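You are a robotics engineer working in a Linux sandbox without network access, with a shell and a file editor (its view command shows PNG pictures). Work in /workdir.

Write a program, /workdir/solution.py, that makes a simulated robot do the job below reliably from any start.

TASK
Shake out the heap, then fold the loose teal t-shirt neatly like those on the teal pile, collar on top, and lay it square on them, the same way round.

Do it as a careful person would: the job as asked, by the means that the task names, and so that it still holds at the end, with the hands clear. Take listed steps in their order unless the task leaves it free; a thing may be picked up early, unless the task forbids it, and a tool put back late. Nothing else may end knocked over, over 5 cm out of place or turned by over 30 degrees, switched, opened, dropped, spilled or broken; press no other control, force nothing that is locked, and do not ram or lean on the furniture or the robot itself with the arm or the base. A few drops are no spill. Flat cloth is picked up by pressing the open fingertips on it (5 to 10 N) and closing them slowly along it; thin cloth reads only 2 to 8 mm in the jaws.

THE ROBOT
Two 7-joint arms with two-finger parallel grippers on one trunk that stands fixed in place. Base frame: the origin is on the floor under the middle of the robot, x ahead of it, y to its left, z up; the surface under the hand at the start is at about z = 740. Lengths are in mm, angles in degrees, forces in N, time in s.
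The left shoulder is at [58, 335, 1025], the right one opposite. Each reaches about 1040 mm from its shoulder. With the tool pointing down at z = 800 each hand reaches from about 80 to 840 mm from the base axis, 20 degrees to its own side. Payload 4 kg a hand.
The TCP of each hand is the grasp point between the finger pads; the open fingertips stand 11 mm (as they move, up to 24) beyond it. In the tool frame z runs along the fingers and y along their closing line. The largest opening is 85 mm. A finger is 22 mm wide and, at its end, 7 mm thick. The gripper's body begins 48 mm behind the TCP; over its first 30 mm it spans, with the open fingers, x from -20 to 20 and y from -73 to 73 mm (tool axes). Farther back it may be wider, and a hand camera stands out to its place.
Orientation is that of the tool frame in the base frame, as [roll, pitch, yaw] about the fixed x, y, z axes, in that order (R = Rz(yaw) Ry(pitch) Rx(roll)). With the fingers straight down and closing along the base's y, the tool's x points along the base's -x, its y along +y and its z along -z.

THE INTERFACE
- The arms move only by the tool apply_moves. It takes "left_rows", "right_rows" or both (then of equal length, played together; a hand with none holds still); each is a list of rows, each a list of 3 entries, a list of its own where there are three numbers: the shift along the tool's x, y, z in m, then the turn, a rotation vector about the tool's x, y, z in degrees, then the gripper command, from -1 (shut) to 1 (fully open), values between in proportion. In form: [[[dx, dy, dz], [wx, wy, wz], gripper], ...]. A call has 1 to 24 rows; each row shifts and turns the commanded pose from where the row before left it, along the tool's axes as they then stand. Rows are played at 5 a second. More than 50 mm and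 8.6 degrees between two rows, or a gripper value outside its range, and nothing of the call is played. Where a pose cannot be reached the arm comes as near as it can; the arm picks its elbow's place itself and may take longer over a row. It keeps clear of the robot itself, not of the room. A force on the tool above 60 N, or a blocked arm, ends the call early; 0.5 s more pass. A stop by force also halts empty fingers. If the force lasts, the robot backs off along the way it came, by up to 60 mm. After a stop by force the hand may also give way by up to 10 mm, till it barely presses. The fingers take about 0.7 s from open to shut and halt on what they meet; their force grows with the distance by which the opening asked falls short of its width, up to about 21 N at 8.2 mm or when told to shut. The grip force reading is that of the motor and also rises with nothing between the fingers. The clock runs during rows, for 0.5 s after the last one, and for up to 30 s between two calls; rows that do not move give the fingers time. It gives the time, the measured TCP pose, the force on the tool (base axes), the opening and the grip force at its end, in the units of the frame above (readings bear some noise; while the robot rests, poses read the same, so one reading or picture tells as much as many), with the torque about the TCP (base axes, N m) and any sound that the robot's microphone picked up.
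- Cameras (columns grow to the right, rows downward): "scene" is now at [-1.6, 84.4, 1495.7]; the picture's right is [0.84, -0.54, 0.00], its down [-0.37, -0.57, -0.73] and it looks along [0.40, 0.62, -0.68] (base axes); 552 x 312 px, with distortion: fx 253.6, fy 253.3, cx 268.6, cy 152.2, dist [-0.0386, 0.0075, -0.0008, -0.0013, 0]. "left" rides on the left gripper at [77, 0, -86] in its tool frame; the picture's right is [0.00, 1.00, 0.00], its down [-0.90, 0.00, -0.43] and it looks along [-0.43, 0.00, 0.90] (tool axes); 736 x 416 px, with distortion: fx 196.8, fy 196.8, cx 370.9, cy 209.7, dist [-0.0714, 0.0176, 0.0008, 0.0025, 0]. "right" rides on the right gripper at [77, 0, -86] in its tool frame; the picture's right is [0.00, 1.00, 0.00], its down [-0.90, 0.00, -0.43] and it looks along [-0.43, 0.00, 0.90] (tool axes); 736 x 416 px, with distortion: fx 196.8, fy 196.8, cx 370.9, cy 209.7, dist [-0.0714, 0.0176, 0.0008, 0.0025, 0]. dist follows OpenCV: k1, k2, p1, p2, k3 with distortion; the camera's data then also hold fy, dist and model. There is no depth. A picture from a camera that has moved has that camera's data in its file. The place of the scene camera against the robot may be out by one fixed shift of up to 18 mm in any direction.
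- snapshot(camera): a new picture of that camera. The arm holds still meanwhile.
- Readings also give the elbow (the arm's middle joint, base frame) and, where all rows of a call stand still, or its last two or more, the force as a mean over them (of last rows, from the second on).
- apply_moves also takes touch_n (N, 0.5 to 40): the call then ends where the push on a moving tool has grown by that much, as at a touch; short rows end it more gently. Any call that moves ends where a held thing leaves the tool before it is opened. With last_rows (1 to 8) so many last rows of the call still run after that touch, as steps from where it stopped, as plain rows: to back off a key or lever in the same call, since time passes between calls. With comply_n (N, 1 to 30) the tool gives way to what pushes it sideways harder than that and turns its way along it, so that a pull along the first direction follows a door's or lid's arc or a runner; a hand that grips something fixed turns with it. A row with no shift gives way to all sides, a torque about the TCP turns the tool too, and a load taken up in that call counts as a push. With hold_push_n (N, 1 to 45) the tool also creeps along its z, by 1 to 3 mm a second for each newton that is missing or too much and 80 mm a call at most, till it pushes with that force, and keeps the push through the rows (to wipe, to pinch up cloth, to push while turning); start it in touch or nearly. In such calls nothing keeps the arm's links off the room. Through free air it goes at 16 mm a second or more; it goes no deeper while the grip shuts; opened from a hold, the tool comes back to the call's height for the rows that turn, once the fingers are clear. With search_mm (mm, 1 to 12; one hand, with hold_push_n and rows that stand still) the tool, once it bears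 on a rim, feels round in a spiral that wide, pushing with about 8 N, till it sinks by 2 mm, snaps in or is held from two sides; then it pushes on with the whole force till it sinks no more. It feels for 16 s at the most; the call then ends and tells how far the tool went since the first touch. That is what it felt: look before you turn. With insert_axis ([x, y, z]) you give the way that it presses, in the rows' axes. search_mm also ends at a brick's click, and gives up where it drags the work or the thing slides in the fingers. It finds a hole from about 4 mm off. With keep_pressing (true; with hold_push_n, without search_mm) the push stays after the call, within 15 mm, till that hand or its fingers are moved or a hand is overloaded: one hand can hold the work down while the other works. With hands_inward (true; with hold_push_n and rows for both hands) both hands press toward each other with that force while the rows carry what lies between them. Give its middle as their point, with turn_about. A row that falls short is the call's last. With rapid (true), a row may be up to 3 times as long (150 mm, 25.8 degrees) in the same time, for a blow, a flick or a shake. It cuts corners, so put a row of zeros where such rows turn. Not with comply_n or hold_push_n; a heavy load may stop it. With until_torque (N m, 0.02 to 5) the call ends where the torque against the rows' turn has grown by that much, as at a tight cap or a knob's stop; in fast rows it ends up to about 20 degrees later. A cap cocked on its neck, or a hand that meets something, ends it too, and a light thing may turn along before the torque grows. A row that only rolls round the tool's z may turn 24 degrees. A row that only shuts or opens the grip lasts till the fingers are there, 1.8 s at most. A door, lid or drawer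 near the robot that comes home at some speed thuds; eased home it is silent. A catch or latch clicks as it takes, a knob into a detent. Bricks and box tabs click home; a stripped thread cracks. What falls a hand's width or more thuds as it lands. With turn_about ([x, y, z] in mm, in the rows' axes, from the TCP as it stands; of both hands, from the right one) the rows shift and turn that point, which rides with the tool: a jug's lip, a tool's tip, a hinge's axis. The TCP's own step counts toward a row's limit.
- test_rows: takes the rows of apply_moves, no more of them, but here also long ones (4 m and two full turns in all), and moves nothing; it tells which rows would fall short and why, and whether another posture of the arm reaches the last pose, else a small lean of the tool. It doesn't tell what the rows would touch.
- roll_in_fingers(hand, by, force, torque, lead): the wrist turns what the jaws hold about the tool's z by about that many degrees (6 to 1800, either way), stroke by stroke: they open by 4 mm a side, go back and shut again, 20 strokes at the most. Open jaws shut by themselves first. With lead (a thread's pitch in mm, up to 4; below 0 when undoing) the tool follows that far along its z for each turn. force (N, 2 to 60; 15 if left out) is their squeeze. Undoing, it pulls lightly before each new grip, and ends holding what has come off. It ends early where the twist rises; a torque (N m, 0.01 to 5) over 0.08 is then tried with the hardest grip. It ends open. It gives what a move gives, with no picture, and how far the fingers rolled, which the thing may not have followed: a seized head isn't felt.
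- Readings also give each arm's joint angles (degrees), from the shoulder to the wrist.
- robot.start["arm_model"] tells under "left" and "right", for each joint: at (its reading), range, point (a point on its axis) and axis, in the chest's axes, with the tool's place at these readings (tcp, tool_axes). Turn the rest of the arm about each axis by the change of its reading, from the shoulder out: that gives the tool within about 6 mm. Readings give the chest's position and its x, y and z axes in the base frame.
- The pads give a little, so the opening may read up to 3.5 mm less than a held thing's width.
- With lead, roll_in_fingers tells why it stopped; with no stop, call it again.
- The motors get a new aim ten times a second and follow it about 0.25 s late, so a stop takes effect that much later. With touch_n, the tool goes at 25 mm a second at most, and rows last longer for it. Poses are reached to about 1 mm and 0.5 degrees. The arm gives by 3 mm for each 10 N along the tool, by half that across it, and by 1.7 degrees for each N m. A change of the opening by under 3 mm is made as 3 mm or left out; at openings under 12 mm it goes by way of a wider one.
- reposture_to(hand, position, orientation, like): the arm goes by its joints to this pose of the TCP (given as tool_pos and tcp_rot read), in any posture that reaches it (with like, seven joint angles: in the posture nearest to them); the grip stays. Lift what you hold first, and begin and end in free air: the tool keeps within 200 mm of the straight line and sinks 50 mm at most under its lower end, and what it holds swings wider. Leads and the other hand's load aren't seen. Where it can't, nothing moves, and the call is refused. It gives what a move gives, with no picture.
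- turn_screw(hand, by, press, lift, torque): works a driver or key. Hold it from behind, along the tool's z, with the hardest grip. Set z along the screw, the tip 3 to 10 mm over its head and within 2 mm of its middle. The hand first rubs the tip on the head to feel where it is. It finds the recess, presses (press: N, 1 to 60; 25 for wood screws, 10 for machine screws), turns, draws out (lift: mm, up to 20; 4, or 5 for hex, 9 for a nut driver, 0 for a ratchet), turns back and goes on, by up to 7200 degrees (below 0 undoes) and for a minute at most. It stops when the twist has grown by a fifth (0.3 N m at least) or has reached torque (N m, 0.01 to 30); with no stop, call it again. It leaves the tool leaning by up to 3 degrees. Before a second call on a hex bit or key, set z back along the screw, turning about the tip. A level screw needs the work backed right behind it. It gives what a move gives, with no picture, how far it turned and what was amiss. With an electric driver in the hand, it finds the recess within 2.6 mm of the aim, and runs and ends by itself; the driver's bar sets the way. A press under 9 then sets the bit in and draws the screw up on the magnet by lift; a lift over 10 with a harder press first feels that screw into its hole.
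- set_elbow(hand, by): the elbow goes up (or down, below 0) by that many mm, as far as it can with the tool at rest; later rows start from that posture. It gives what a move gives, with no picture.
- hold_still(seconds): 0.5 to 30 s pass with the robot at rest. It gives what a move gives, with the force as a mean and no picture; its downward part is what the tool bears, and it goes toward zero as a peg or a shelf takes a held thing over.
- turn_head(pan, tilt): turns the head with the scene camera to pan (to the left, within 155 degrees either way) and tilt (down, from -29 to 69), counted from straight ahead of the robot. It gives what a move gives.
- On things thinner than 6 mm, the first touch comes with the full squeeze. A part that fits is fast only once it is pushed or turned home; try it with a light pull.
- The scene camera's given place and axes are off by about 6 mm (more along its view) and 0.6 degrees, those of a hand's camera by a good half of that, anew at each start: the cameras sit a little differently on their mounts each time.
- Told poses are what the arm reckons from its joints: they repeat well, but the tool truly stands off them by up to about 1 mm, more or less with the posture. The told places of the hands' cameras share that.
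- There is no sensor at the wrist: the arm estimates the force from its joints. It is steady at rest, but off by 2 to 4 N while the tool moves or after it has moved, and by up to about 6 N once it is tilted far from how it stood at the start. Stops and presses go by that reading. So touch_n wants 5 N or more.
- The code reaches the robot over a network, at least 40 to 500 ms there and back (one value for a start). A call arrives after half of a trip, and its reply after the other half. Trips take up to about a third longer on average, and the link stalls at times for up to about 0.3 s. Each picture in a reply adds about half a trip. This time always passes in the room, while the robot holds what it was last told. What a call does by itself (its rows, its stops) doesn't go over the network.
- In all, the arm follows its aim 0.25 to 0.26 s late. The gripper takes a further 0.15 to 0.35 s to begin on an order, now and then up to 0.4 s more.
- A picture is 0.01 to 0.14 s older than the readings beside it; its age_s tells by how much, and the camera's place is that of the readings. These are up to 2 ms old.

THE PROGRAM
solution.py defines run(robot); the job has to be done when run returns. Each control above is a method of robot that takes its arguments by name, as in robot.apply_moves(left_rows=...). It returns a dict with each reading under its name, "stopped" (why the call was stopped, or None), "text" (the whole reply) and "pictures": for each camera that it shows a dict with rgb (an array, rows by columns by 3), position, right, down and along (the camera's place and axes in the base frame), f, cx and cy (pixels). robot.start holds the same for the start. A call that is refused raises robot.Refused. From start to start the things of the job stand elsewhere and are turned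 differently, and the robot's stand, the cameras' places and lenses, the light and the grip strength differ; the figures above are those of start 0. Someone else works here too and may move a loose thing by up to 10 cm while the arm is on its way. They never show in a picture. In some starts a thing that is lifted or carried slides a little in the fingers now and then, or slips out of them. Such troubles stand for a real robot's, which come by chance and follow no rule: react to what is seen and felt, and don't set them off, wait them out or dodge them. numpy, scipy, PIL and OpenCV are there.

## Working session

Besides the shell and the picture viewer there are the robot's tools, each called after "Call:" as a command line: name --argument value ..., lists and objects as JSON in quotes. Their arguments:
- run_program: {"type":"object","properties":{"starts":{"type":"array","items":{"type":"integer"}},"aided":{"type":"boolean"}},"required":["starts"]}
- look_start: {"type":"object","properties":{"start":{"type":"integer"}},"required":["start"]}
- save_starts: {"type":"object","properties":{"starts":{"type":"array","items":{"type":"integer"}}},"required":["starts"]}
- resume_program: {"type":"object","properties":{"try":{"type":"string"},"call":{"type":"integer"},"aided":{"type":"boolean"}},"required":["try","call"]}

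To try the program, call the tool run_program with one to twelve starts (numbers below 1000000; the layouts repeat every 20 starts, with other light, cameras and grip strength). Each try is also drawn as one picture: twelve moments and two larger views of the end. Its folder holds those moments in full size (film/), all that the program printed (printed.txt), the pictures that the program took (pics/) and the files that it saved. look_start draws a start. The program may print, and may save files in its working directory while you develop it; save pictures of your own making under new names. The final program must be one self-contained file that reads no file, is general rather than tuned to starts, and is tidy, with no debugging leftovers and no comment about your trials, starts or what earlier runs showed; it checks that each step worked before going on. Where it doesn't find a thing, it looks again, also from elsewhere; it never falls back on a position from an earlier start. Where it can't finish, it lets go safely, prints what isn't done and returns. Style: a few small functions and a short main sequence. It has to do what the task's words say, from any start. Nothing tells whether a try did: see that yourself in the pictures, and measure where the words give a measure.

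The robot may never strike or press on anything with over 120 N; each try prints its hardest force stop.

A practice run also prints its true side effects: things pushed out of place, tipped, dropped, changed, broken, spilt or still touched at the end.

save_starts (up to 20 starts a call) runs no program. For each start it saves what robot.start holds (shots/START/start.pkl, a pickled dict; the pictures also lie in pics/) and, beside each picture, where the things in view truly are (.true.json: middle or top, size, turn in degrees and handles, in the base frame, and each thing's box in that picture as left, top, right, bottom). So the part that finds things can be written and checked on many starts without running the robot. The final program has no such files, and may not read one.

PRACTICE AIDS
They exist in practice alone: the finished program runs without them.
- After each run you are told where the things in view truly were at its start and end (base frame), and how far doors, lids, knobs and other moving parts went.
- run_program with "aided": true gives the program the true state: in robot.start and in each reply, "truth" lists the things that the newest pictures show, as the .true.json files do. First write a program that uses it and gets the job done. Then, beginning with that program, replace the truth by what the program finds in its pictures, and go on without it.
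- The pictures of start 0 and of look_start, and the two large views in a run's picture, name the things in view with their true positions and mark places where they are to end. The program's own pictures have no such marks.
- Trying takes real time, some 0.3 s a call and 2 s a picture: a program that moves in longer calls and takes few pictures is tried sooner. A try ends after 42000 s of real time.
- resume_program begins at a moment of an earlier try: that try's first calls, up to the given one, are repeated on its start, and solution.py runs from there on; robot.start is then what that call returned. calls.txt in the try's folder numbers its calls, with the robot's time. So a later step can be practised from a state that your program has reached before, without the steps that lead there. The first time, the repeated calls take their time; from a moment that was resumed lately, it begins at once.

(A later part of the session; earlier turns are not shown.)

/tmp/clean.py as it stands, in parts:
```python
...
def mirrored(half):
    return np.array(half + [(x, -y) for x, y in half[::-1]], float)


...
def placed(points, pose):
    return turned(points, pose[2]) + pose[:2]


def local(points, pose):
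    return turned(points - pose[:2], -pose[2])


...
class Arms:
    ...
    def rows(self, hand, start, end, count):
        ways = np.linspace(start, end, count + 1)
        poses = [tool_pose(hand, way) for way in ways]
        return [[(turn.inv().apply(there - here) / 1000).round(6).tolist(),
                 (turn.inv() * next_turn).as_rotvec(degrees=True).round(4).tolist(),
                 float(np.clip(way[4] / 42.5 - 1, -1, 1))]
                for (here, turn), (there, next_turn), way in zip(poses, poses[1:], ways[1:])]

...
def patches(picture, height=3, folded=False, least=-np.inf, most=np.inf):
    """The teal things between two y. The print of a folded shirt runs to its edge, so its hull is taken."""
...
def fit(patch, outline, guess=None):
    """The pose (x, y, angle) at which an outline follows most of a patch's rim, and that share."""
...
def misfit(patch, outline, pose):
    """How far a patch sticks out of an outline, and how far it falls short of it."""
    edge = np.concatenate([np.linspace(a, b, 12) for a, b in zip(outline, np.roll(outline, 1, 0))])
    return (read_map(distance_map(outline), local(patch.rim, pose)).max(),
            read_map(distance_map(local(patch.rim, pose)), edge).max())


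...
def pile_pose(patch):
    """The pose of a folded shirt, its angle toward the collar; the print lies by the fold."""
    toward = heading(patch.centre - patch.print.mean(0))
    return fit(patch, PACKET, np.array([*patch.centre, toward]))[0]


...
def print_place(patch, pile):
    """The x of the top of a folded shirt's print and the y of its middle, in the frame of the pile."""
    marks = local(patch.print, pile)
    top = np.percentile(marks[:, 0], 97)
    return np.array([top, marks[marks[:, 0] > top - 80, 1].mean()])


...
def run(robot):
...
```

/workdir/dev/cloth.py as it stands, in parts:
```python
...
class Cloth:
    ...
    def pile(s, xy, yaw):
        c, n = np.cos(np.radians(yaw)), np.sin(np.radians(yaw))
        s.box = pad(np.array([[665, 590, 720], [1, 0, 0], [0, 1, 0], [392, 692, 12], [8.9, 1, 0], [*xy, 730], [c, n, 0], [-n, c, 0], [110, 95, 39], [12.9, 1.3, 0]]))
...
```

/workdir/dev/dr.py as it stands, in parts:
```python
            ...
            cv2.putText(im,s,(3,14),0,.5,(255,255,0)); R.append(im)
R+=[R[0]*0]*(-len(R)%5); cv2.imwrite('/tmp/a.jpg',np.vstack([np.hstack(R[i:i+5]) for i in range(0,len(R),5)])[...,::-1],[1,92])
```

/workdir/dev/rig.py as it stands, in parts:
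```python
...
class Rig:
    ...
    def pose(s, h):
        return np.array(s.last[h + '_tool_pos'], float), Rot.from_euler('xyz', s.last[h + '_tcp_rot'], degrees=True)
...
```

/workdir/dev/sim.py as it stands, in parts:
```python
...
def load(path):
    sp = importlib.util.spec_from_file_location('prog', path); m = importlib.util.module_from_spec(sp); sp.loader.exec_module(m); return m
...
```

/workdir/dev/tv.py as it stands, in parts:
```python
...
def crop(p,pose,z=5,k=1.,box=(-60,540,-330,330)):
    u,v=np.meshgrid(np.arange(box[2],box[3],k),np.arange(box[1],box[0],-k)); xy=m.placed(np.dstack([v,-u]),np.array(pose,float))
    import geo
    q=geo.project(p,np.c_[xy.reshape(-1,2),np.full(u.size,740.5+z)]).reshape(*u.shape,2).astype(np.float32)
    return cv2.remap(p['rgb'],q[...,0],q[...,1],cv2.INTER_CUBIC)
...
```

View /workdir/runs/018_start84/film.png

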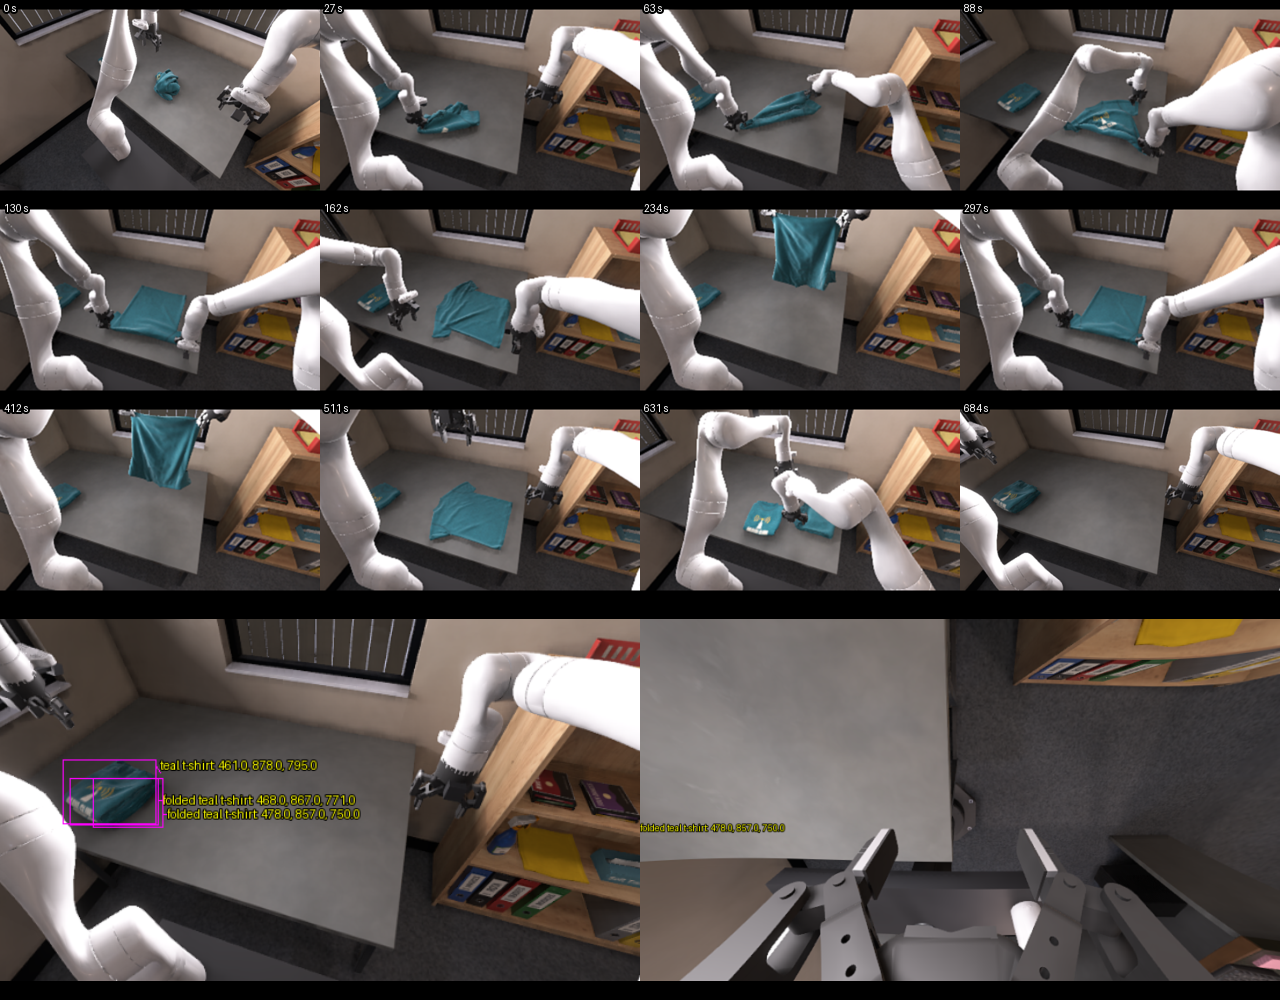

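```bash
cd /workdir/dev; cat > e18.py <<'E'
# true end data of run 018: middle, hem0, hem1, sl0, sl1, neck, top pile (x,y,turned), lower pile, start top pile
import numpy as np
D={
84:([461,878,795],[[570,895,799],[563,829,802],[490,890,801],[450,840,794]],[558,844,791],[468,867,-97],[478,857,-98],[475,861,-101]),
85:([439,725,793],[[529,804,796],[574,734,797],[438,777,792],[460,692,793]],[548,765,793],[453,727,-64],[463,728,-65],[468,722,-69]),
86:([473,768,793],[[544,845,798],[610,764,792],[452,794,791],[444,749,795]],[584,794,788],[476,762,-68],[486,764,-70],[479,759,-69]),
87:([480,755,794],[[560,832,792],[596,773,789],[487,802,798],[524,729,799]],[579,808,799],[498,750,-58],[506,752,-61],[506,743,-61]),
88:([481,850,800],[[623,865,797],[472,870,783],[488,834,782],[451,826,785]],[607,832,800],[500,839,-111],[507,833,-112],None),
89:([475,884,797],[[609,926,805],[587,823,806],[436,910,786],[444,885,801]],[577,895,787],[503,878,-101],[514,864,-101],[505,873,-104]),
90:([425,874,794],[[550,907,794],[537,814,793],[457,950,794],[413,837,800]],[533,848,796],[446,864,-97],[454,855,-97],[444,856,-99]),
91:([439,780,796],[[544,857,813],[548,778,807],[428,802,797],[436,732,794]],[542,785,805],[453,777,-93],[461,771,-95],[460,769,-96]),
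92:([406,838,794],[[503,870,797],[515,787,797],[428,824,786],[446,846,801]],[521,835,789],[413,834,-88],[424,832,-89],None),
93:([477,798,795],[[598,808,795],[598,755,796],[500,846,805],[487,797,790]],[570,763,796],[484,790,-98],[484,779,-102],[477,779,-101]),
94:([490,716,793],[[542,829,800],[590,748,796],[493,747,796],[518,675,804]],[566,799,792],[500,721,-54],[508,723,-57],[508,717,-58]),
95:([446,737,793],[[559,765,788],[567,684,792],[440,779,789],[454,712,790]],[559,722,788],[454,729,-86],[465,728,-89],[463,717,-90]),
}
E
cat > mf.py <<'E'
# mf.py RUN starts : last picture of the pile in the true frame of the top pile shirt
import sys,glob,tv,cv2,numpy as np,importlib
m=tv.m; run=sys.argv[1]; D=importlib.import_module('e'+run[1:]).D; R=[]; K=.72 if len(sys.argv)<9 else .85; box=(-165,165,-150,150)
for s in map(int,sys.argv[2:]):
    mid,c,neck,top,low,st=D[s]; pose=np.array([top[0],top[1],top[2]+90.]); lo=np.array([low[0],low[1],low[2]+90.])
    f=sorted(glob.glob(f'/workdir/runs/{run}_start{s}/pics/*_left.png'))[-1]
    im=tv.crop(tv.load(f),pose,54,K,box); im=np.clip(im*(122/np.median(im[im.min(2)>20])),0,255).astype(np.uint8)
    px=lambda p:np.int32(np.c_[-box[2]-p[:,1],box[1]-p[:,0]]/K)
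    O=m.mirrored([(-122,107.5),(122,107.5)])
    for k,col,q in ((0,(255,60,60),pose),(1,(255,255,0),lo)):
        o=m.local(m.placed(O,q),pose)
        for a,b in zip(o,np.roll(o,1,0)):
            for p in px(np.linspace(a,b,80 if k==0 else 30)): im[p[1]%im.shape[0],p[0]%im.shape[1]]=col
    cc=m.local(np.array([x[:2] for x in c+[neck]],float),pose)
    for i,p in enumerate(px(cc)): cv2.circle(im,tuple(map(int,p)),2,[(255,160,0),(255,0,255),(255,255,255)][i//2],-1)
    print(s,'mean',m.local(np.array(mid[:2],float),pose).round(),'hem',cc[:2].round().tolist(),'sleeve',cc[2:4].round().tolist(),'neck',cc[4].round(),'z',mid[2],neck[2],'lower',m.local(lo[:2],pose).round(),'moved',None if st is None else (np.subtract(top,st)).tolist())
    cv2.putText(im,str(s),(3,14),0,.5,(255,255,0)); R.append(im)
n=4 if len(R)>6 else 3; R+=[R[0]*0]*(-len(R)%n); cv2.imwrite('/tmp/a.jpg',np.vstack([np.hstack(R[i:i+n]) for i in range(0,len(R),n)])[...,::-1],[1,93])
E
python mf.py 018 $(seq 84 95)
```

```text
84 mean [-8. 10.] hem [[98.0, 40.0], [99.0, -26.0]] sleeve [[19.0, 26.0], [-15.0, -29.0]] neck [ 92. -12.] z 795 791 lower [11. -9.] moved [-7, 6, 4]
85 mean [-13.   4.] hem [[102.0, 36.0], [112.0, -47.0]] sleeve [[8.0, 52.0], [-9.0, -35.0]] neck [102.  -7.] z 793 793 lower [ 9. -3.] moved [-15, 5, 5]
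86 mean [-1.  7.] hem [[94.0, 51.0], [125.0, -48.0]] sleeve [[-10.0, 39.0], [-35.0, -0.0]] neck [112. -11.] z 793 788 lower [10. -2.] moved [-3, 3, 1]
87 mean [-13.  14.] hem [[96.0, 37.0], [95.0, -32.0]] sleeve [[18.0, 50.0], [11.0, -32.0]] neck [99.  6.] z 794 799 lower [ 8. -3.] moved [-8, 7, 3]
88 mean [-22.   3.] hem [[106.0, 68.0], [-37.0, 19.0]] sleeve [[-9.0, -9.0], [-41.0, -30.0]] neck [102.  32.] z 800 800 lower [ 9. -3.] moved None
89 mean [-29.   1.] hem [[95.0, 67.0], [93.0, -38.0]] sleeve [[-72.0, 19.0], [-59.0, -4.0]] neck [69. 31.] z 797 787 lower [ 13. -12.] moved [-2, 5, 3]
90 mean [-22.   7.] hem [[98.0, 55.0], [96.0, -39.0]] sleeve [[0.0, 87.0], [-29.0, -31.0]] neck [88. -5.] z 794 796 lower [ 9. -8.] moved [2, 8, 2]
91 mean [-14.   2.] hem [[87.0, 85.0], [95.0, 6.0]] sleeve [[-26.0, 24.0], [-15.0, -46.0]] neck [88. 13.] z 796 805 lower [ 8. -6.] moved [-7, 8, 3]
92 mean [-7.  4.] hem [[91.0, 33.0], [100.0, -51.0]] sleeve [[15.0, -11.0], [33.0, 11.0]] neck [108.  -3.] z 794 789 lower [11. -2.] moved None
93 mean [-8.  7.] hem [[110.0, 34.0], [118.0, -19.0]] sleeve [[8.0, 58.0], [2.0, 7.0]] neck [ 89. -15.] z 795 796 lower [  2. -11.] moved [7, 11, 3]
94 mean [-11.   2.] hem [[97.0, 63.0], [89.0, -31.0]] sleeve [[10.0, 25.0], [-12.0, -48.0]] neck [99. 24.] z 793 792 lower [ 8. -3.] moved [-8, 4, 4]
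95 mean [-7.  9.] hem [[107.0, 29.0], [110.0, -53.0]] sleeve [[-10.0, 51.0], [-1.0, -17.0]] neck [104. -14.] z 793 788 lower [11. -2.] moved [-9, 12, 4]
```

View /tmp/a.jpg

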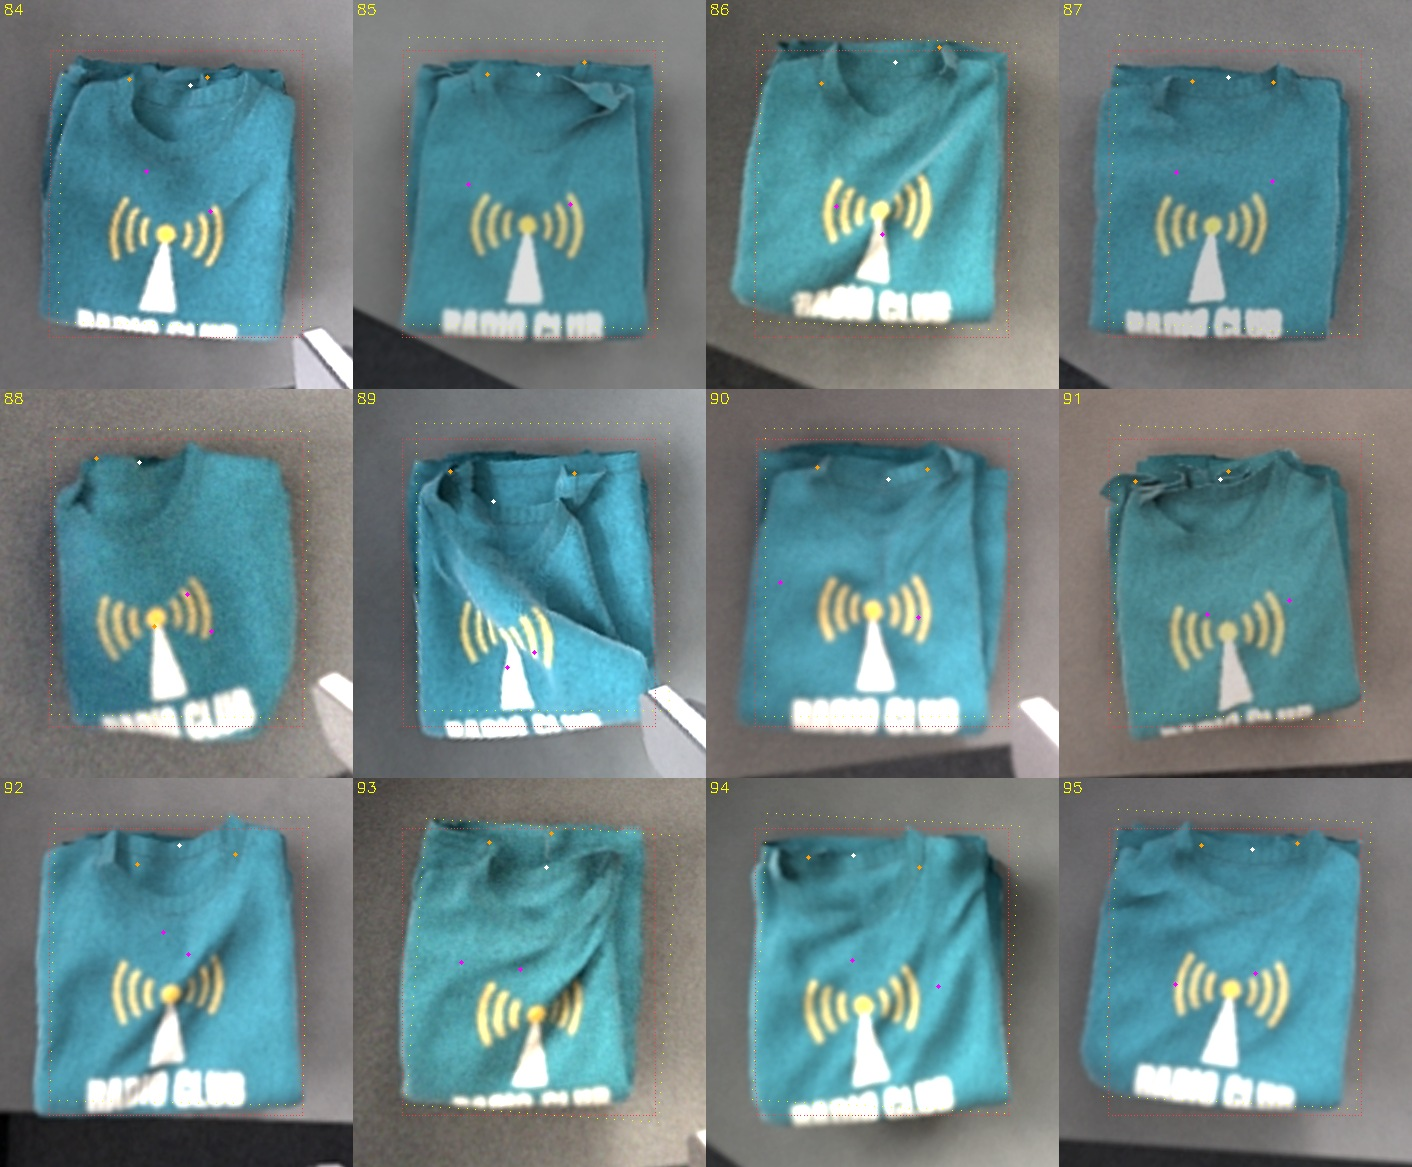

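```bash
cd /workdir/dev
cat > cl.py <<'E'
# clean-run helper: the lay pictures of a start with the hold that came before each
import sys,glob,tv,cv2,numpy as np,pickle,os
m=tv.m
def pics(run,s): return sorted(f for f in glob.glob(f'/workdir/runs/{run}_start{s}/pics/*.png') if '/000_' not in f)
def kinds(run,s):
    out=[]
    for f in pics(run,s):
        import json; p=json.load(open(f[:-4]+'.json')); out.append((f,f.split('_')[-1][:-4],np.array(p['position']).round()))
    return out
if __name__=='__main__':
    for f,c,p in kinds(sys.argv[1],sys.argv[2]): print(os.path.basename(f),p)
E
python cl.py 018 91; head -30 ../runs/018_start91/calls.txt; cat ../runs/018_start91/pics/$(ls ../runs/018_start91/pics | grep json | sed -n 6p)
```

```text
005_left.png [ 535.  515. 1344.]
007_left.png [ 550.  234. 1342.]
019_left.png [ 549.  231. 1341.]
033_left.png [ 547.  232. 1340.]
047_left.png [ 549.  235. 1341.]
062_left.png [ 548.  230. 1340.]
076_left.png [ 548.  232. 1342.]
088_left.png [ 546.  230. 1341.]
101_left.png [ 551.  232. 1340.]
113_left.png [ 549.  231. 1340.]
126_left.png [ 549.  232. 1340.]
138_left.png [ 550.  229. 1339.]
149_left.png [ 547.  230. 1341.]
160_left.png [ 548.  230. 1340.]
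169_left.png [ 547.  230. 1340.]
176_right.png [ 491.  -91. 1042.]
182_left.png [ 561.   67. 1167.]
184_left.png [ 514.  762. 1170.]
192_left.png [ 529.  363. 1155.]
193_scene.png [  34.   29. 1487.]
195_left.png [ 556.   68. 1164.]
209_left.png [ 553.   64. 1165.]
221_left.png [678. 103. 930.]
225_scene.png [  34.   29. 1487.]
228_scene.png [  34.   29. 1487.]
232_left.png [ 517.  360. 1150.]
240_left.png [ 508.  768. 1169.]
1 1.4 s turn_head
2 5.4 s apply_moves
3 7.2 s set_elbow
4 7.5 s snapshot
5 10.1 s apply_moves
6 10.3 s snapshot
7 13.0 s apply_moves
8 21.3 s apply_moves
9 24.0 s apply_moves
10 25.6 s apply_moves
11 29.7 s apply_moves
12 33.5 s apply_moves
13 36.0 s apply_moves
14 36.3 s snapshot
15 40.2 s apply_moves
16 41.5 s apply_moves
17 43.7 s apply_moves
18 45.0 s apply_moves
19 48.5 s apply_moves
20 50.2 s apply_moves
21 54.3 s apply_moves
22 58.0 s apply_moves
23 61.2 s apply_moves
24 61.5 s snapshot
25 65.8 s apply_moves
26 67.3 s apply_moves
27 70.6 s apply_moves
28 71.7 s apply_moves
29 75.5 s apply_moves
30 78.7 s apply_moves
{"position": [548.9, 231.3, 1341.2], "right": [0.0024, -0.9999, 0.0154], "down": [-0.9326, 0.0033, 0.361], "along": [-0.361, -0.0152, -0.9325], "f": 196.8, "cx": 370.9, "cy": 209.7, "fy": 196.8, "dist": [-0.0714, 0.0176, 0.0008, 0.0025, 0], "model": "radial", "age_s": 0.132}
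```

```bash
cd /workdir/dev; cat > lt.py <<'E'
# lt.py RUN starts: table + sheet of the lays of a clean run
import sys,cl,tv,cv2,numpy as np,pickle,os
m=tv.m; run=sys.argv[1]; A={}
for s in sys.argv[2:]:
    names=[l.split()[-1] if l.startswith('Shaken') else '*' for l in open(f'/workdir/runs/{run}_start{s}/printed.txt')]
    K=[(f,p) for f,c,p in cl.kinds(run,s) if c=='left' and abs(p[1]-231)<9 and p[2]>1320]
    seq=['start']+names[:names.index('*')]
    A[s]=[]
    for n,(f,p) in zip(seq,K):
        pic=tv.load(f); P=m.patches(pic,3,most=600)
        P=max(P,key=lambda q:q.area); pose,sc=m.fit(P,m.SHIRT)
        e=(m.misfit(P,m.SHIRT,pose)[0],m.misfit(P,m.TRUNK,pose)[1],m.misfit(P,m.BODY,pose)[1],m.misfit(P,m.YOKE,pose)[1])
        A[s].append((n,f,pose,sc,e,P.area,P.face_up))
        print(s,len(A[s])-1,n.ljust(6),'up  ' if P.face_up else 'down',pose.round(),'%.2f'%sc,'out %d trunk %d body %d yoke %d'%e,int(P.area/1000),flush=True)
pickle.dump(A,open('/tmp/lt_%s_%s.pkl'%(run,sys.argv[2]),'wb'))
E
(python lt.py 018 84 85 86 87 88 89 > /tmp/l1.txt &  python lt.py 018 90 91 92 93 94 95 > /tmp/l2.txt; wait); cat /tmp/l1.txt /tmp/l2.txt | grep -v -E ' (start|heap|tip|ends) '
```

```text
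84 4 corner down [506. -52.  77.] 0.54 out 17 trunk 96 body 85 yoke -2 149
84 5 top    down [748. 195. 178.] 0.59 out 9 trunk 13 body 101 yoke 101 144
84 6 side   down [537. -24.  83.] 0.51 out 6 trunk 43 body 31 yoke 11 159
84 7 hem    up   [319. 178.   6.] 0.55 out 6 trunk 24 body 23 yoke 23 157
84 8 side   down [513.  26.  80.] 0.46 out 26 trunk 16 body 54 yoke 54 150
84 9 hem    up   [341. 188.   0.] 0.68 out 10 trunk 20 body 38 yoke 38 164
84 10 side   down [522.  -2.  86.] 0.63 out 5 trunk 8 body 56 yoke 56 157
84 11 top    down [ 732.  201. -180.] 0.65 out 8 trunk 6 body 111 yoke 111 139
84 12 side   down [534. -39.  80.] 0.55 out 9 trunk 72 body 51 yoke 6 155
84 13 top    down [747. 193. 176.] 0.63 out 7 trunk 8 body 96 yoke 96 145
84 14 side   down [534. -21.  84.] 0.62 out 6 trunk 46 body 41 yoke 8 160
84 15 hem    up   [319. 179.   8.] 0.58 out 12 trunk 26 body 54 yoke 54 157
84 16 side   down [528. -21.  85.] 0.55 out 8 trunk 19 body 36 yoke 36 159
84 17 hem    up   [316. 180.   4.] 0.59 out 8 trunk 25 body 32 yoke 32 160
84 18 side   down [531. -14.  88.] 0.73 out 7 trunk 13 body 14 yoke 14 166
85 4 corner up   [486. 445. -76.] 0.44 out 18 trunk 99 body 75 yoke 11 142
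85 5 top    down [ 759.  191. -179.] 0.68 out 15 trunk 22 body 28 yoke 28 168
85 6 side   down [551. -19.  91.] 0.56 out 8 trunk 24 body 29 yoke 29 160
85 7 hem    up   [351. 187.  -2.] 0.72 out 12 trunk 10 body 28 yoke 28 168
85 8 side   down [542. -22.  85.] 0.56 out 8 trunk 30 body 18 yoke 12 161
86 4 corner down [488. -42.  72.] 0.58 out 11 trunk 69 body 46 yoke 4 161
86 5 hem    up   [301. 160.  14.] 0.33 out 12 trunk 76 body 114 yoke 114 130
86 6 top    up   [768. 182. 174.] 0.46 out 8 trunk 8 body 108 yoke 108 137
86 7 side   up   [552. -33.  86.] 0.49 out 17 trunk 41 body 31 yoke 15 155
86 8 hem    down [329. 191.   2.] 0.40 out 10 trunk 38 body 54 yoke 54 145
86 9 hem    down [308. 236. -16.] 0.35 out 29 trunk 66 body 99 yoke 99 140
86 10 top    up   [ 774.  196. -178.] 0.73 out 13 trunk 17 body 6 yoke 6 170
86 11 side   down [483. -38.  77.] 0.45 out 18 trunk 100 body 83 yoke 4 147
86 12 top    down [749. 185. 178.] 0.59 out 7 trunk 10 body 107 yoke 107 142
86 13 side   down [548.  -4.  86.] 0.56 out 4 trunk 22 body 14 yoke 14 162
87 3 corner down [ 484.  383. -103.] 0.52 out 6 trunk 126 body 173 yoke 173 116
87 4 top    down [ 824.  319. -175.] 0.33 out 20 trunk 178 body 249 yoke 249 68
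87 7 top    up   [734. 190. 176.] 0.57 out 6 trunk 6 body 121 yoke 121 135
87 8 side   up   [536. -10.  86.] 0.60 out 8 trunk 6 body 25 yoke 25 162
87 9 hem    up   [343. 181.   0.] 0.63 out 10 trunk 16 body 28 yoke 28 161
87 10 side   down [539. -31.  90.] 0.49 out 13 trunk 40 body 36 yoke 25 153
87 11 hem    up   [346. 193.  -2.] 0.66 out 8 trunk 14 body 37 yoke 37 160
87 12 side   down [536.   3.  90.] 0.43 out 8 trunk 38 body 70 yoke 70 142
87 13 top    down [ 736.  214. -176.] 0.56 out 5 trunk 4 body 122 yoke 122 130
87 14 side   down [538. -21.  86.] 0.59 out 12 trunk 42 body 34 yoke 2 163
87 15 hem    up   [316. 182.  10.] 0.60 out 10 trunk 21 body 84 yoke 84 156
87 16 side   down [529. -15.  86.] 0.83 out 8 trunk 14 body 12 yoke 12 172
88 4 corner down [539. 445. -88.] 0.35 out 23 trunk 86 body 58 yoke 47 133
88 5 top    down [ 735.  241. -174.] 0.47 out 12 trunk 19 body 71 yoke 71 146
88 6 side   down [535. -26.  86.] 0.49 out 14 trunk 41 body 39 yoke 14 154
88 7 hem    up   [325. 215.   1.] 0.45 out 6 trunk 28 body 44 yoke 44 150
88 8 side   down [515.  -8.  83.] 0.54 out 18 trunk 17 body 37 yoke 37 153
88 9 hem    up   [333. 181.  -1.] 0.54 out 4 trunk 35 body 23 yoke 23 157
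88 10 top    down [ 733.  194. -180.] 0.51 out 4 trunk 16 body 123 yoke 123 135
88 11 side   down [535. -36.  86.] 0.52 out 26 trunk 63 body 54 yoke 5 153
88 12 top    down [744. 186. 178.] 0.51 out 5 trunk 19 body 96 yoke 96 141
88 13 side   down [540. -30.  89.] 0.51 out 21 trunk 46 body 43 yoke 9 154
88 14 hem    up   [327. 186.   1.] 0.56 out 4 trunk 35 body 38 yoke 38 155
88 15 top    down [ 733.  203. -180.] 0.43 out 4 trunk 8 body 152 yoke 152 119
88 16 side   down [535. -41.  86.] 0.50 out 12 trunk 63 body 51 yoke 12 150
88 17 hem    up   [323. 212.   4.] 0.42 out 8 trunk 41 body 103 yoke 103 139
88 18 top    down [761. 198. 168.] 0.48 out 9 trunk 33 body 61 yoke 61 150
88 19 top    down [ 376. -140.   10.] 0.38 out 10 trunk 244 body 225 yoke 191 68
88 20 corner down [ 664.  303. -162.] 0.53 out 22 trunk 14 body 149 yoke 149 124
88 21 hem    up   [321. 188.  -4.] 0.58 out 6 trunk 28 body 60 yoke 60 158
88 22 side   down [ 701.  224. -170.] 0.42 out 19 trunk 20 body 157 yoke 157 111
88 23 corner up   [326. 180.  -2.] 0.58 out 6 trunk 28 body 37 yoke 37 158
88 24 hem    down [536. -31.  92.] 0.41 out 27 trunk 55 body 58 yoke 47 148
88 25 side   down [ 733.  184. -180.] 0.48 out 4 trunk 14 body 106 yoke 106 133
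88 26 top    down [536. -37.  88.] 0.50 out 15 trunk 51 body 27 yoke 4 157
88 27 side   down [526. -37.  84.] 0.41 out 14 trunk 116 body 160 yoke 160 116
89 4 corner down [526. 408. -78.] 0.45 out 19 trunk 80 body 68 yoke 2 146
89 5 top    down [748. 201. 180.] 0.57 out 6 trunk 10 body 84 yoke 84 146
89 6 side   down [530. -25.  82.] 0.48 out 8 trunk 44 body 44 yoke 4 155
89 7 hem    up   [333. 178.   2.] 0.68 out 9 trunk 32 body 23 yoke 23 163
89 8 top    down [ 740.  191. -180.] 0.61 out 14 trunk 8 body 100 yoke 100 141
89 9 side   up   [531.  -2.  88.] 0.51 out 10 trunk 12 body 34 yoke 34 153
89 10 hem    down [349. 177.   2.] 0.47 out 9 trunk 29 body 35 yoke 35 152
89 11 side   down [520. -30.  92.] 0.56 out 6 trunk 42 body 42 yoke 42 153
89 12 top    down [ 741.  176. -180.] 0.47 out 4 trunk 18 body 52 yoke 52 152
89 13 side   down [523.  25.  90.] 0.44 out 40 trunk 10 body 71 yoke 71 140
89 14 hem    up   [336. 184.  -2.] 0.60 out 7 trunk 21 body 23 yoke 23 160
89 15 side   down [543. -43.  83.] 0.57 out 18 trunk 39 body 37 yoke 4 157
89 16 hem    up   [335. 174.   0.] 0.55 out 8 trunk 34 body 49 yoke 49 152
89 17 top    down [ 750.  212. -180.] 0.46 out 5 trunk 6 body 144 yoke 144 119
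89 18 side   down [553. -40.  87.] 0.48 out 15 trunk 52 body 53 yoke 18 152
89 19 top    down [734. 173. 175.] 0.60 out 8 trunk 7 body 104 yoke 104 143
89 20 side   down [548. -30.  90.] 0.49 out 8 trunk 27 body 24 yoke 15 158
90 4 top    down [ 773.  184. -180.] 0.65 out 16 trunk 12 body 18 yoke 18 170
90 5 side   down [547.   4.  84.] 0.85 out 9 trunk 4 body 6 yoke 6 176
91 4 corner up   [314. 436. -58.] 0.39 out 14 trunk 177 body 144 yoke 4 93
91 5 corner up   [359. 436. -55.] 0.34 out 18 trunk 185 body 151 yoke 7 89
91 8 corner down [503. -55.  75.] 0.30 out 36 trunk 134 body 274 yoke 274 75
91 9 corner down [ 756.  217. -174.] 0.43 out 4 trunk 19 body 108 yoke 108 136
91 10 top    down [ 751.  185. -178.] 0.52 out 8 trunk 10 body 117 yoke 117 138
91 11 side   down [532. -16.  82.] 0.75 out 8 trunk 15 body 10 yoke 4 169
92 4 corner up   [522. 432. -76.] 0.44 out 10 trunk 81 body 55 yoke 9 149
92 5 top    down [744. 190. 178.] 0.42 out 7 trunk 25 body 90 yoke 90 141
92 6 side   down [534.   8.  86.] 0.42 out 6 trunk 27 body 86 yoke 86 147
92 7 hem    up   [339. 174.  -2.] 0.50 out 7 trunk 47 body 42 yoke 42 152
92 8 top    down [ 771.  211. -180.] 0.49 out 14 trunk 12 body 108 yoke 108 137
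92 9 side   down [538.   8.  84.] 0.39 out 8 trunk 17 body 32 yoke 32 153
92 10 hem    up   [324. 168.   6.] 0.40 out 19 trunk 44 body 52 yoke 52 150
92 11 side   down [532. -27.  86.] 0.40 out 5 trunk 47 body 50 yoke 50 146
92 12 top    down [754. 192. 180.] 0.58 out 9 trunk 6 body 121 yoke 121 138
92 13 side   down [542.   6.  86.] 0.46 out 15 trunk 15 body 33 yoke 33 154
92 14 hem    up   [327. 190.  -2.] 0.54 out 9 trunk 29 body 14 yoke 14 158
92 15 side   down [537. -38.  82.] 0.44 out 11 trunk 43 body 34 yoke 18 156
92 16 hem    up   [311. 198.  -2.] 0.44 out 9 trunk 38 body 41 yoke 39 150
92 17 side   down [551. -36.  92.] 0.45 out 19 trunk 61 body 53 yoke 32 149
92 18 top    down [752. 192. 180.] 0.56 out 5 trunk 16 body 88 yoke 88 142
92 19 side   down [529.   3.  86.] 0.34 out 6 trunk 19 body 35 yoke 35 151
92 20 hem    up   [320. 182.   2.] 0.42 out 11 trunk 30 body 37 yoke 37 151
92 21 side   down [537. -39.  88.] 0.31 out 10 trunk 42 body 36 yoke 21 147
92 22 hem    up   [ 763.  228. -178.] 0.37 out 28 trunk 55 body 88 yoke 88 144
92 23 side   down [539. -36.  89.] 0.54 out 14 trunk 75 body 50 yoke 11 153
92 24 top    down [761. 185. 178.] 0.57 out 8 trunk 8 body 102 yoke 102 142
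92 25 side   down [553.  10.  86.] 0.30 out 16 trunk 33 body 111 yoke 111 128
92 26 hem    up   [321. 172.   4.] 0.42 out 11 trunk 46 body 36 yoke 33 149
92 27 top    down [760. 194. 178.] 0.54 out 14 trunk 4 body 101 yoke 101 140
92 28 side   down [531.   6.  88.] 0.39 out 8 trunk 21 body 37 yoke 37 151
93 4 corner down [522. 439. -84.] 0.45 out 10 trunk 89 body 63 yoke 32 147
93 5 top    up   [ 732.  241. -174.] 0.48 out 6 trunk 16 body 52 yoke 52 148
93 6 hem    up   [351. 189.  -2.] 0.62 out 8 trunk 23 body 25 yoke 25 160
93 7 side   down [525. -16.  86.] 0.65 out 7 trunk 38 body 18 yoke 12 163
94 4 corner down [525. 425. -83.] 0.51 out 11 trunk 85 body 64 yoke 17 147
94 5 top    down [ 744.  222. -176.] 0.59 out 10 trunk 10 body 58 yoke 58 155
94 6 side   down [539. -12.  84.] 0.60 out 5 trunk 17 body 14 yoke 9 164
95 4 corner down [ 471.  398. -108.] 0.43 out 22 trunk 178 body 233 yoke 233 88
95 5 corner up   [510. 423. -76.] 0.51 out 9 trunk 68 body 53 yoke 4 157
95 6 top    down [738. 179. 174.] 0.60 out 14 trunk 4 body 118 yoke 118 139
95 7 side   down [542. -13.  84.] 0.63 out 9 trunk 25 body 22 yoke 4 165
```

```bash
cd /workdir/dev; cat > fs.py <<'E'
# fs.py RUN s[.attempt].. : flat, side1, strip, packet, lift, laid
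import sys,cl,tv,cv2,numpy as np,os
m=tv.m; run=sys.argv[1]; rows=[]
def norm_(im): return np.clip(im*(122/np.median(im[im.min(2)>20])),0,255).astype(np.uint8)
def stages(run,s):
    K=cl.kinds(run,s); out=[]
    for i,(f,c,p) in enumerate(K):
        if c=='right':
            j=i+1
            while j<len(K) and not (K[j][1]=='left' and abs(K[j][2][1]-231)<9 and K[j][2][2]>1320): j+=1
            out.append((K[i-3:i],K[i],K[i+1:j]))
    return out
if __name__=='__main__':
  for a in sys.argv[2:]:
    s,n=(a+'.-1').split('.')[:2]; pre,r,post=stages(run,s)[int(n)]; T=[]
    for f,c,p in pre:
        im=norm_(tv.crop(tv.load(f),(535,-10,90),5,2.,(-70,530,-290,290))); cv2.putText(im,a+' '+os.path.basename(f)[:3],(3,14),0,.5,(255,255,0)); T.append(im)
    pk=[post[0]]+[k for k in post if k[1]=='left' and k[2][2]<1000][-1:]
    c0=post[0][2]
    for f,c,p in pk:
        im=norm_(tv.crop(tv.load(f),(c0[0]-35,c0[1],90),12,1.,(-150,150,-140,140))); cv2.putText(im,os.path.basename(f)[:3],(3,14),0,.5,(255,255,0)); T.append(im)
    T+=[T[-1]*0]*(5-len(T)); rows.append(np.hstack(T))
  cv2.imwrite('/tmp/a.jpg',np.vstack(rows)[...,::-1],[1,92])
E
python fs.py 018 89 88 91 85.0 94.0; python cl.py 018 89 | tail -16; python cl.py 018 88 | tail -18;  python cl.py 018 85 | sed -n 10,32p
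```

```text
247_left.png [ 549.  232. 1342.]
259_left.png [ 550.  229. 1339.]
268_left.png [ 548.  231. 1342.]
277_left.png [ 549.  231. 1340.]
284_right.png [ 521.  -82. 1036.]
288_left.png [ 602.   64. 1164.]
290_left.png [ 540.  833. 1178.]
299_left.png [ 529.  355. 1154.]
300_scene.png [  34.   29. 1487.]
302_left.png [ 596.   60. 1165.]
313_left.png [722. 119. 935.]
317_scene.png [  34.   29. 1487.]
320_scene.png [  34.   29. 1487.]
323_scene.png [  34.   29. 1487.]
327_left.png [ 515.  346. 1150.]
335_left.png [ 536.  843. 1176.]
291_left.png [ 550.  231. 1341.]
301_left.png [ 550.  231. 1340.]
313_left.png [ 548.  232. 1343.]
324_left.png [ 551.  231. 1340.]
335_left.png [ 552.  233. 1341.]
344_left.png [ 550.  232. 1342.]
353_left.png [ 550.  231. 1339.]
360_right.png [ 494.  -75. 1034.]
364_left.png [ 585.   71. 1165.]
366_left.png [ 542.  801. 1173.]
374_left.png [ 527.  368. 1154.]
375_scene.png [  34.   29. 1487.]
377_left.png [ 578.   72. 1164.]
388_left.png [704. 111. 935.]
392_scene.png [  34.   29. 1487.]
395_scene.png [  34.   29. 1487.]
399_left.png [ 517.  363. 1151.]
406_left.png [ 538.  810. 1177.]
117_left.png [ 548.  230. 1342.]
129_left.png [ 550.  232. 1341.]
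138_left.png [ 551.  232. 1340.]
152_right.png [ 512.  -83. 1023.]
157_left.png [ 628.   74. 1167.]
159_left.png [ 530.  718. 1166.]
167_left.png [ 564.  367. 1164.]
168_scene.png [  34.   29. 1487.]
170_left.png [ 626.   75. 1167.]
182_left.png [751. 121. 943.]
186_scene.png [  34.   29. 1487.]
189_scene.png [  34.   29. 1487.]
193_left.png [ 552.  362. 1161.]
201_left.png [ 526.  724. 1167.]
214_left.png [ 548.  230. 1341.]
226_left.png [ 549.  228. 1341.]
237_left.png [ 551.  230. 1340.]
248_left.png [ 549.  230. 1340.]
259_left.png [ 551.  230. 1339.]
272_left.png [ 550.  230. 1341.]
283_left.png [ 550.  233. 1342.]
294_left.png [ 549.  232. 1342.]
307_left.png [ 551.  231. 1341.]
```

View /tmp/a.jpg

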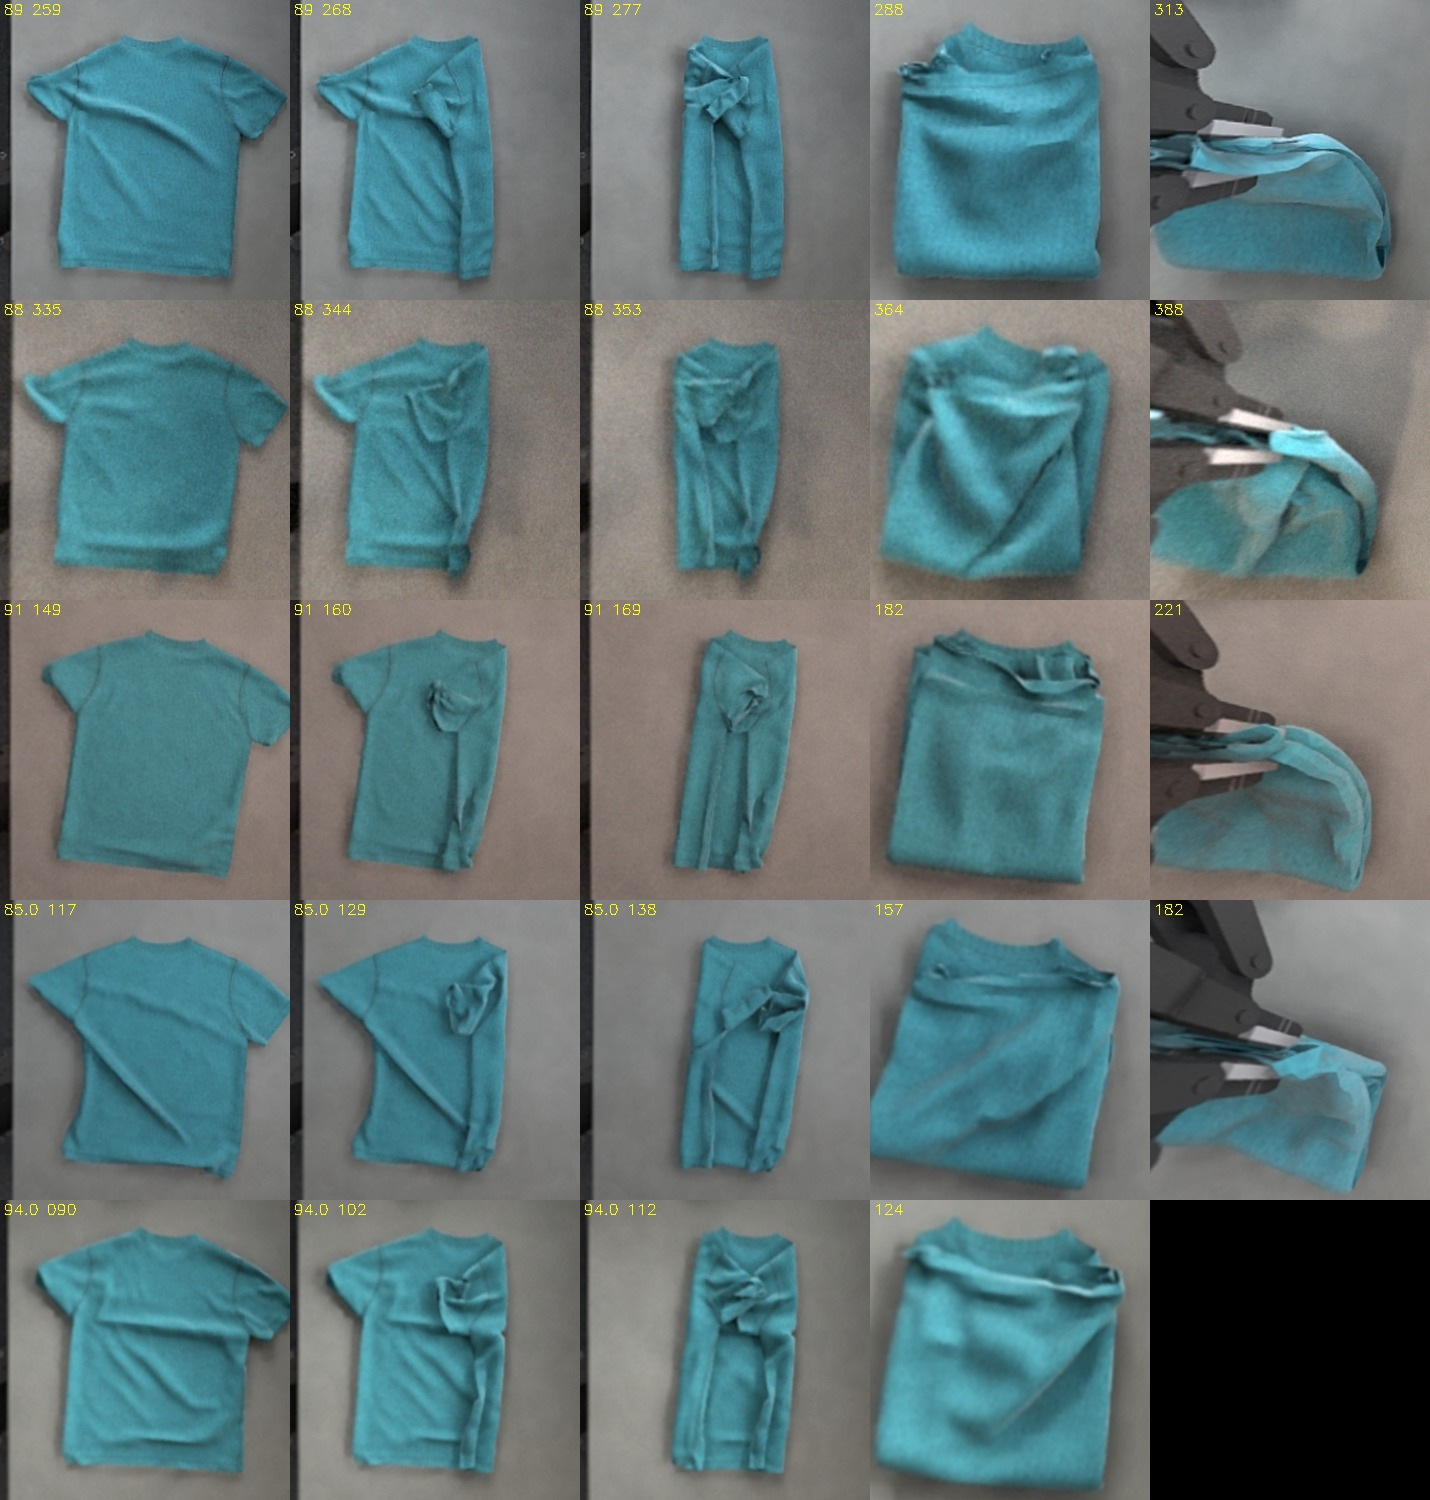

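```bash
cd /workdir/dev; cat > tr.py <<'E'
# tr.py RUN s.. : scene sightings of the transfer, rectified
import sys,cl,tv,cv2,numpy as np,os,fs
m=tv.m; run=sys.argv[1]; rows=[]
for a in sys.argv[2:]:
    s,n=(a+'.-1').split('.')[:2]; pre,r,post=fs.stages(run,s)[int(n)]; T=[]
    i=[k for k,e in enumerate(post) if e[1]=='scene']; pf=post[i[0]-1]
    pic=tv.load(pf[0]); found=[(p,m.pile_pose(p)) for p in m.patches(pic,33,True,215) if p.face_up]; pile=min(found,key=lambda f:abs(f[1][1]-360))[1]
    txt=[]
    for k,z in [(i[0]-1,33)]+[(k,41 if k==i[0] else 77) for k in i]+[(i[-1]+1,55)]:
        f=post[k][0]; pic=tv.load(f); im=fs.norm_(tv.crop(pic,pile,z,1.25,(-165,185,-145,145))); cv2.putText(im,a+' '+os.path.basename(f)[:3],(3,14),0,.5,(255,255,0)); T.append(im)
        P=[p for p in m.patches(pic,z,True,pile[1]-147,pile[1]+170) if p.face_up]
        if P: txt.append('%s a%d'%(m.print_place(P[0],pile).round(),len(P[0].print)*6.25))
        O=m.mirrored([(-118,104),(118,104)]); cv2.polylines(im,[np.int32(np.c_[145-O[:,1],185-O[:,0]]/1.25)],True,(255,60,60))
    print(a,pile.round(),' | '.join(txt))
    T=T[:-1]+[T[-1]*0]*(6-len(T))+T[-1:]; rows.append(np.hstack(T))
cv2.imwrite('/tmp/a.jpg',np.vstack(rows)[...,::-1],[1,92])
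E
python tr.py 018 89 88 91 85.0 93; python - <<'E'
import cv2,numpy as np
d='/workdir/runs/018_start89/pics/'
a=cv2.resize(cv2.imread(d+'313_left.png'),None,fx=2,fy=2,interpolation=cv2.INTER_CUBIC)
b=[cv2.resize(cv2.imread(d+f+'_scene.png')[130:300,130:314],None,fx=2.66,fy=2.66,interpolation=cv2.INTER_CUBIC) for f in ('317','320','323')]
b=np.hstack(b); b=cv2.resize(b,(a.shape[1],b.shape[0]))
cv2.imwrite('/tmp/b.jpg',np.vstack([a,b]))
E
```

```text
89 [458. 347.  -1.] [-13.   5.] a5900 | [-14.  -2.] a6506 | [-19.  37.] a5537 | [-36.  19.] a5781 | [-28.  17.] a6006 | [-29.  17.] a4137
88 [459. 361.  11.] [-14.   5.] a6287 | [-15.  21.] a6850 | [-29.  57.] a7387 | [-39.  25.] a7818 | [-14.  16.] a6650
91 [460. 359.   5.] [-13.   5.] a5768 | [-30.   2.] a6406 | [-36.  10.] a6293 | [-49.   2.] a6100 | [-21.   4.] a3543
85.0 [506. 363. -11.] [-13.   6.] a6150 | [-21. -12.] a6525 | [-13. -32.] a6950 | [-37. -22.] a6018 | [-17. -15.] a4256
93 [461. 346.   4.] [-16.   5.] a6243 | [-13.  -5.] a7162 | [-28. -14.] a5925 | [-26.   0.] a3150
```

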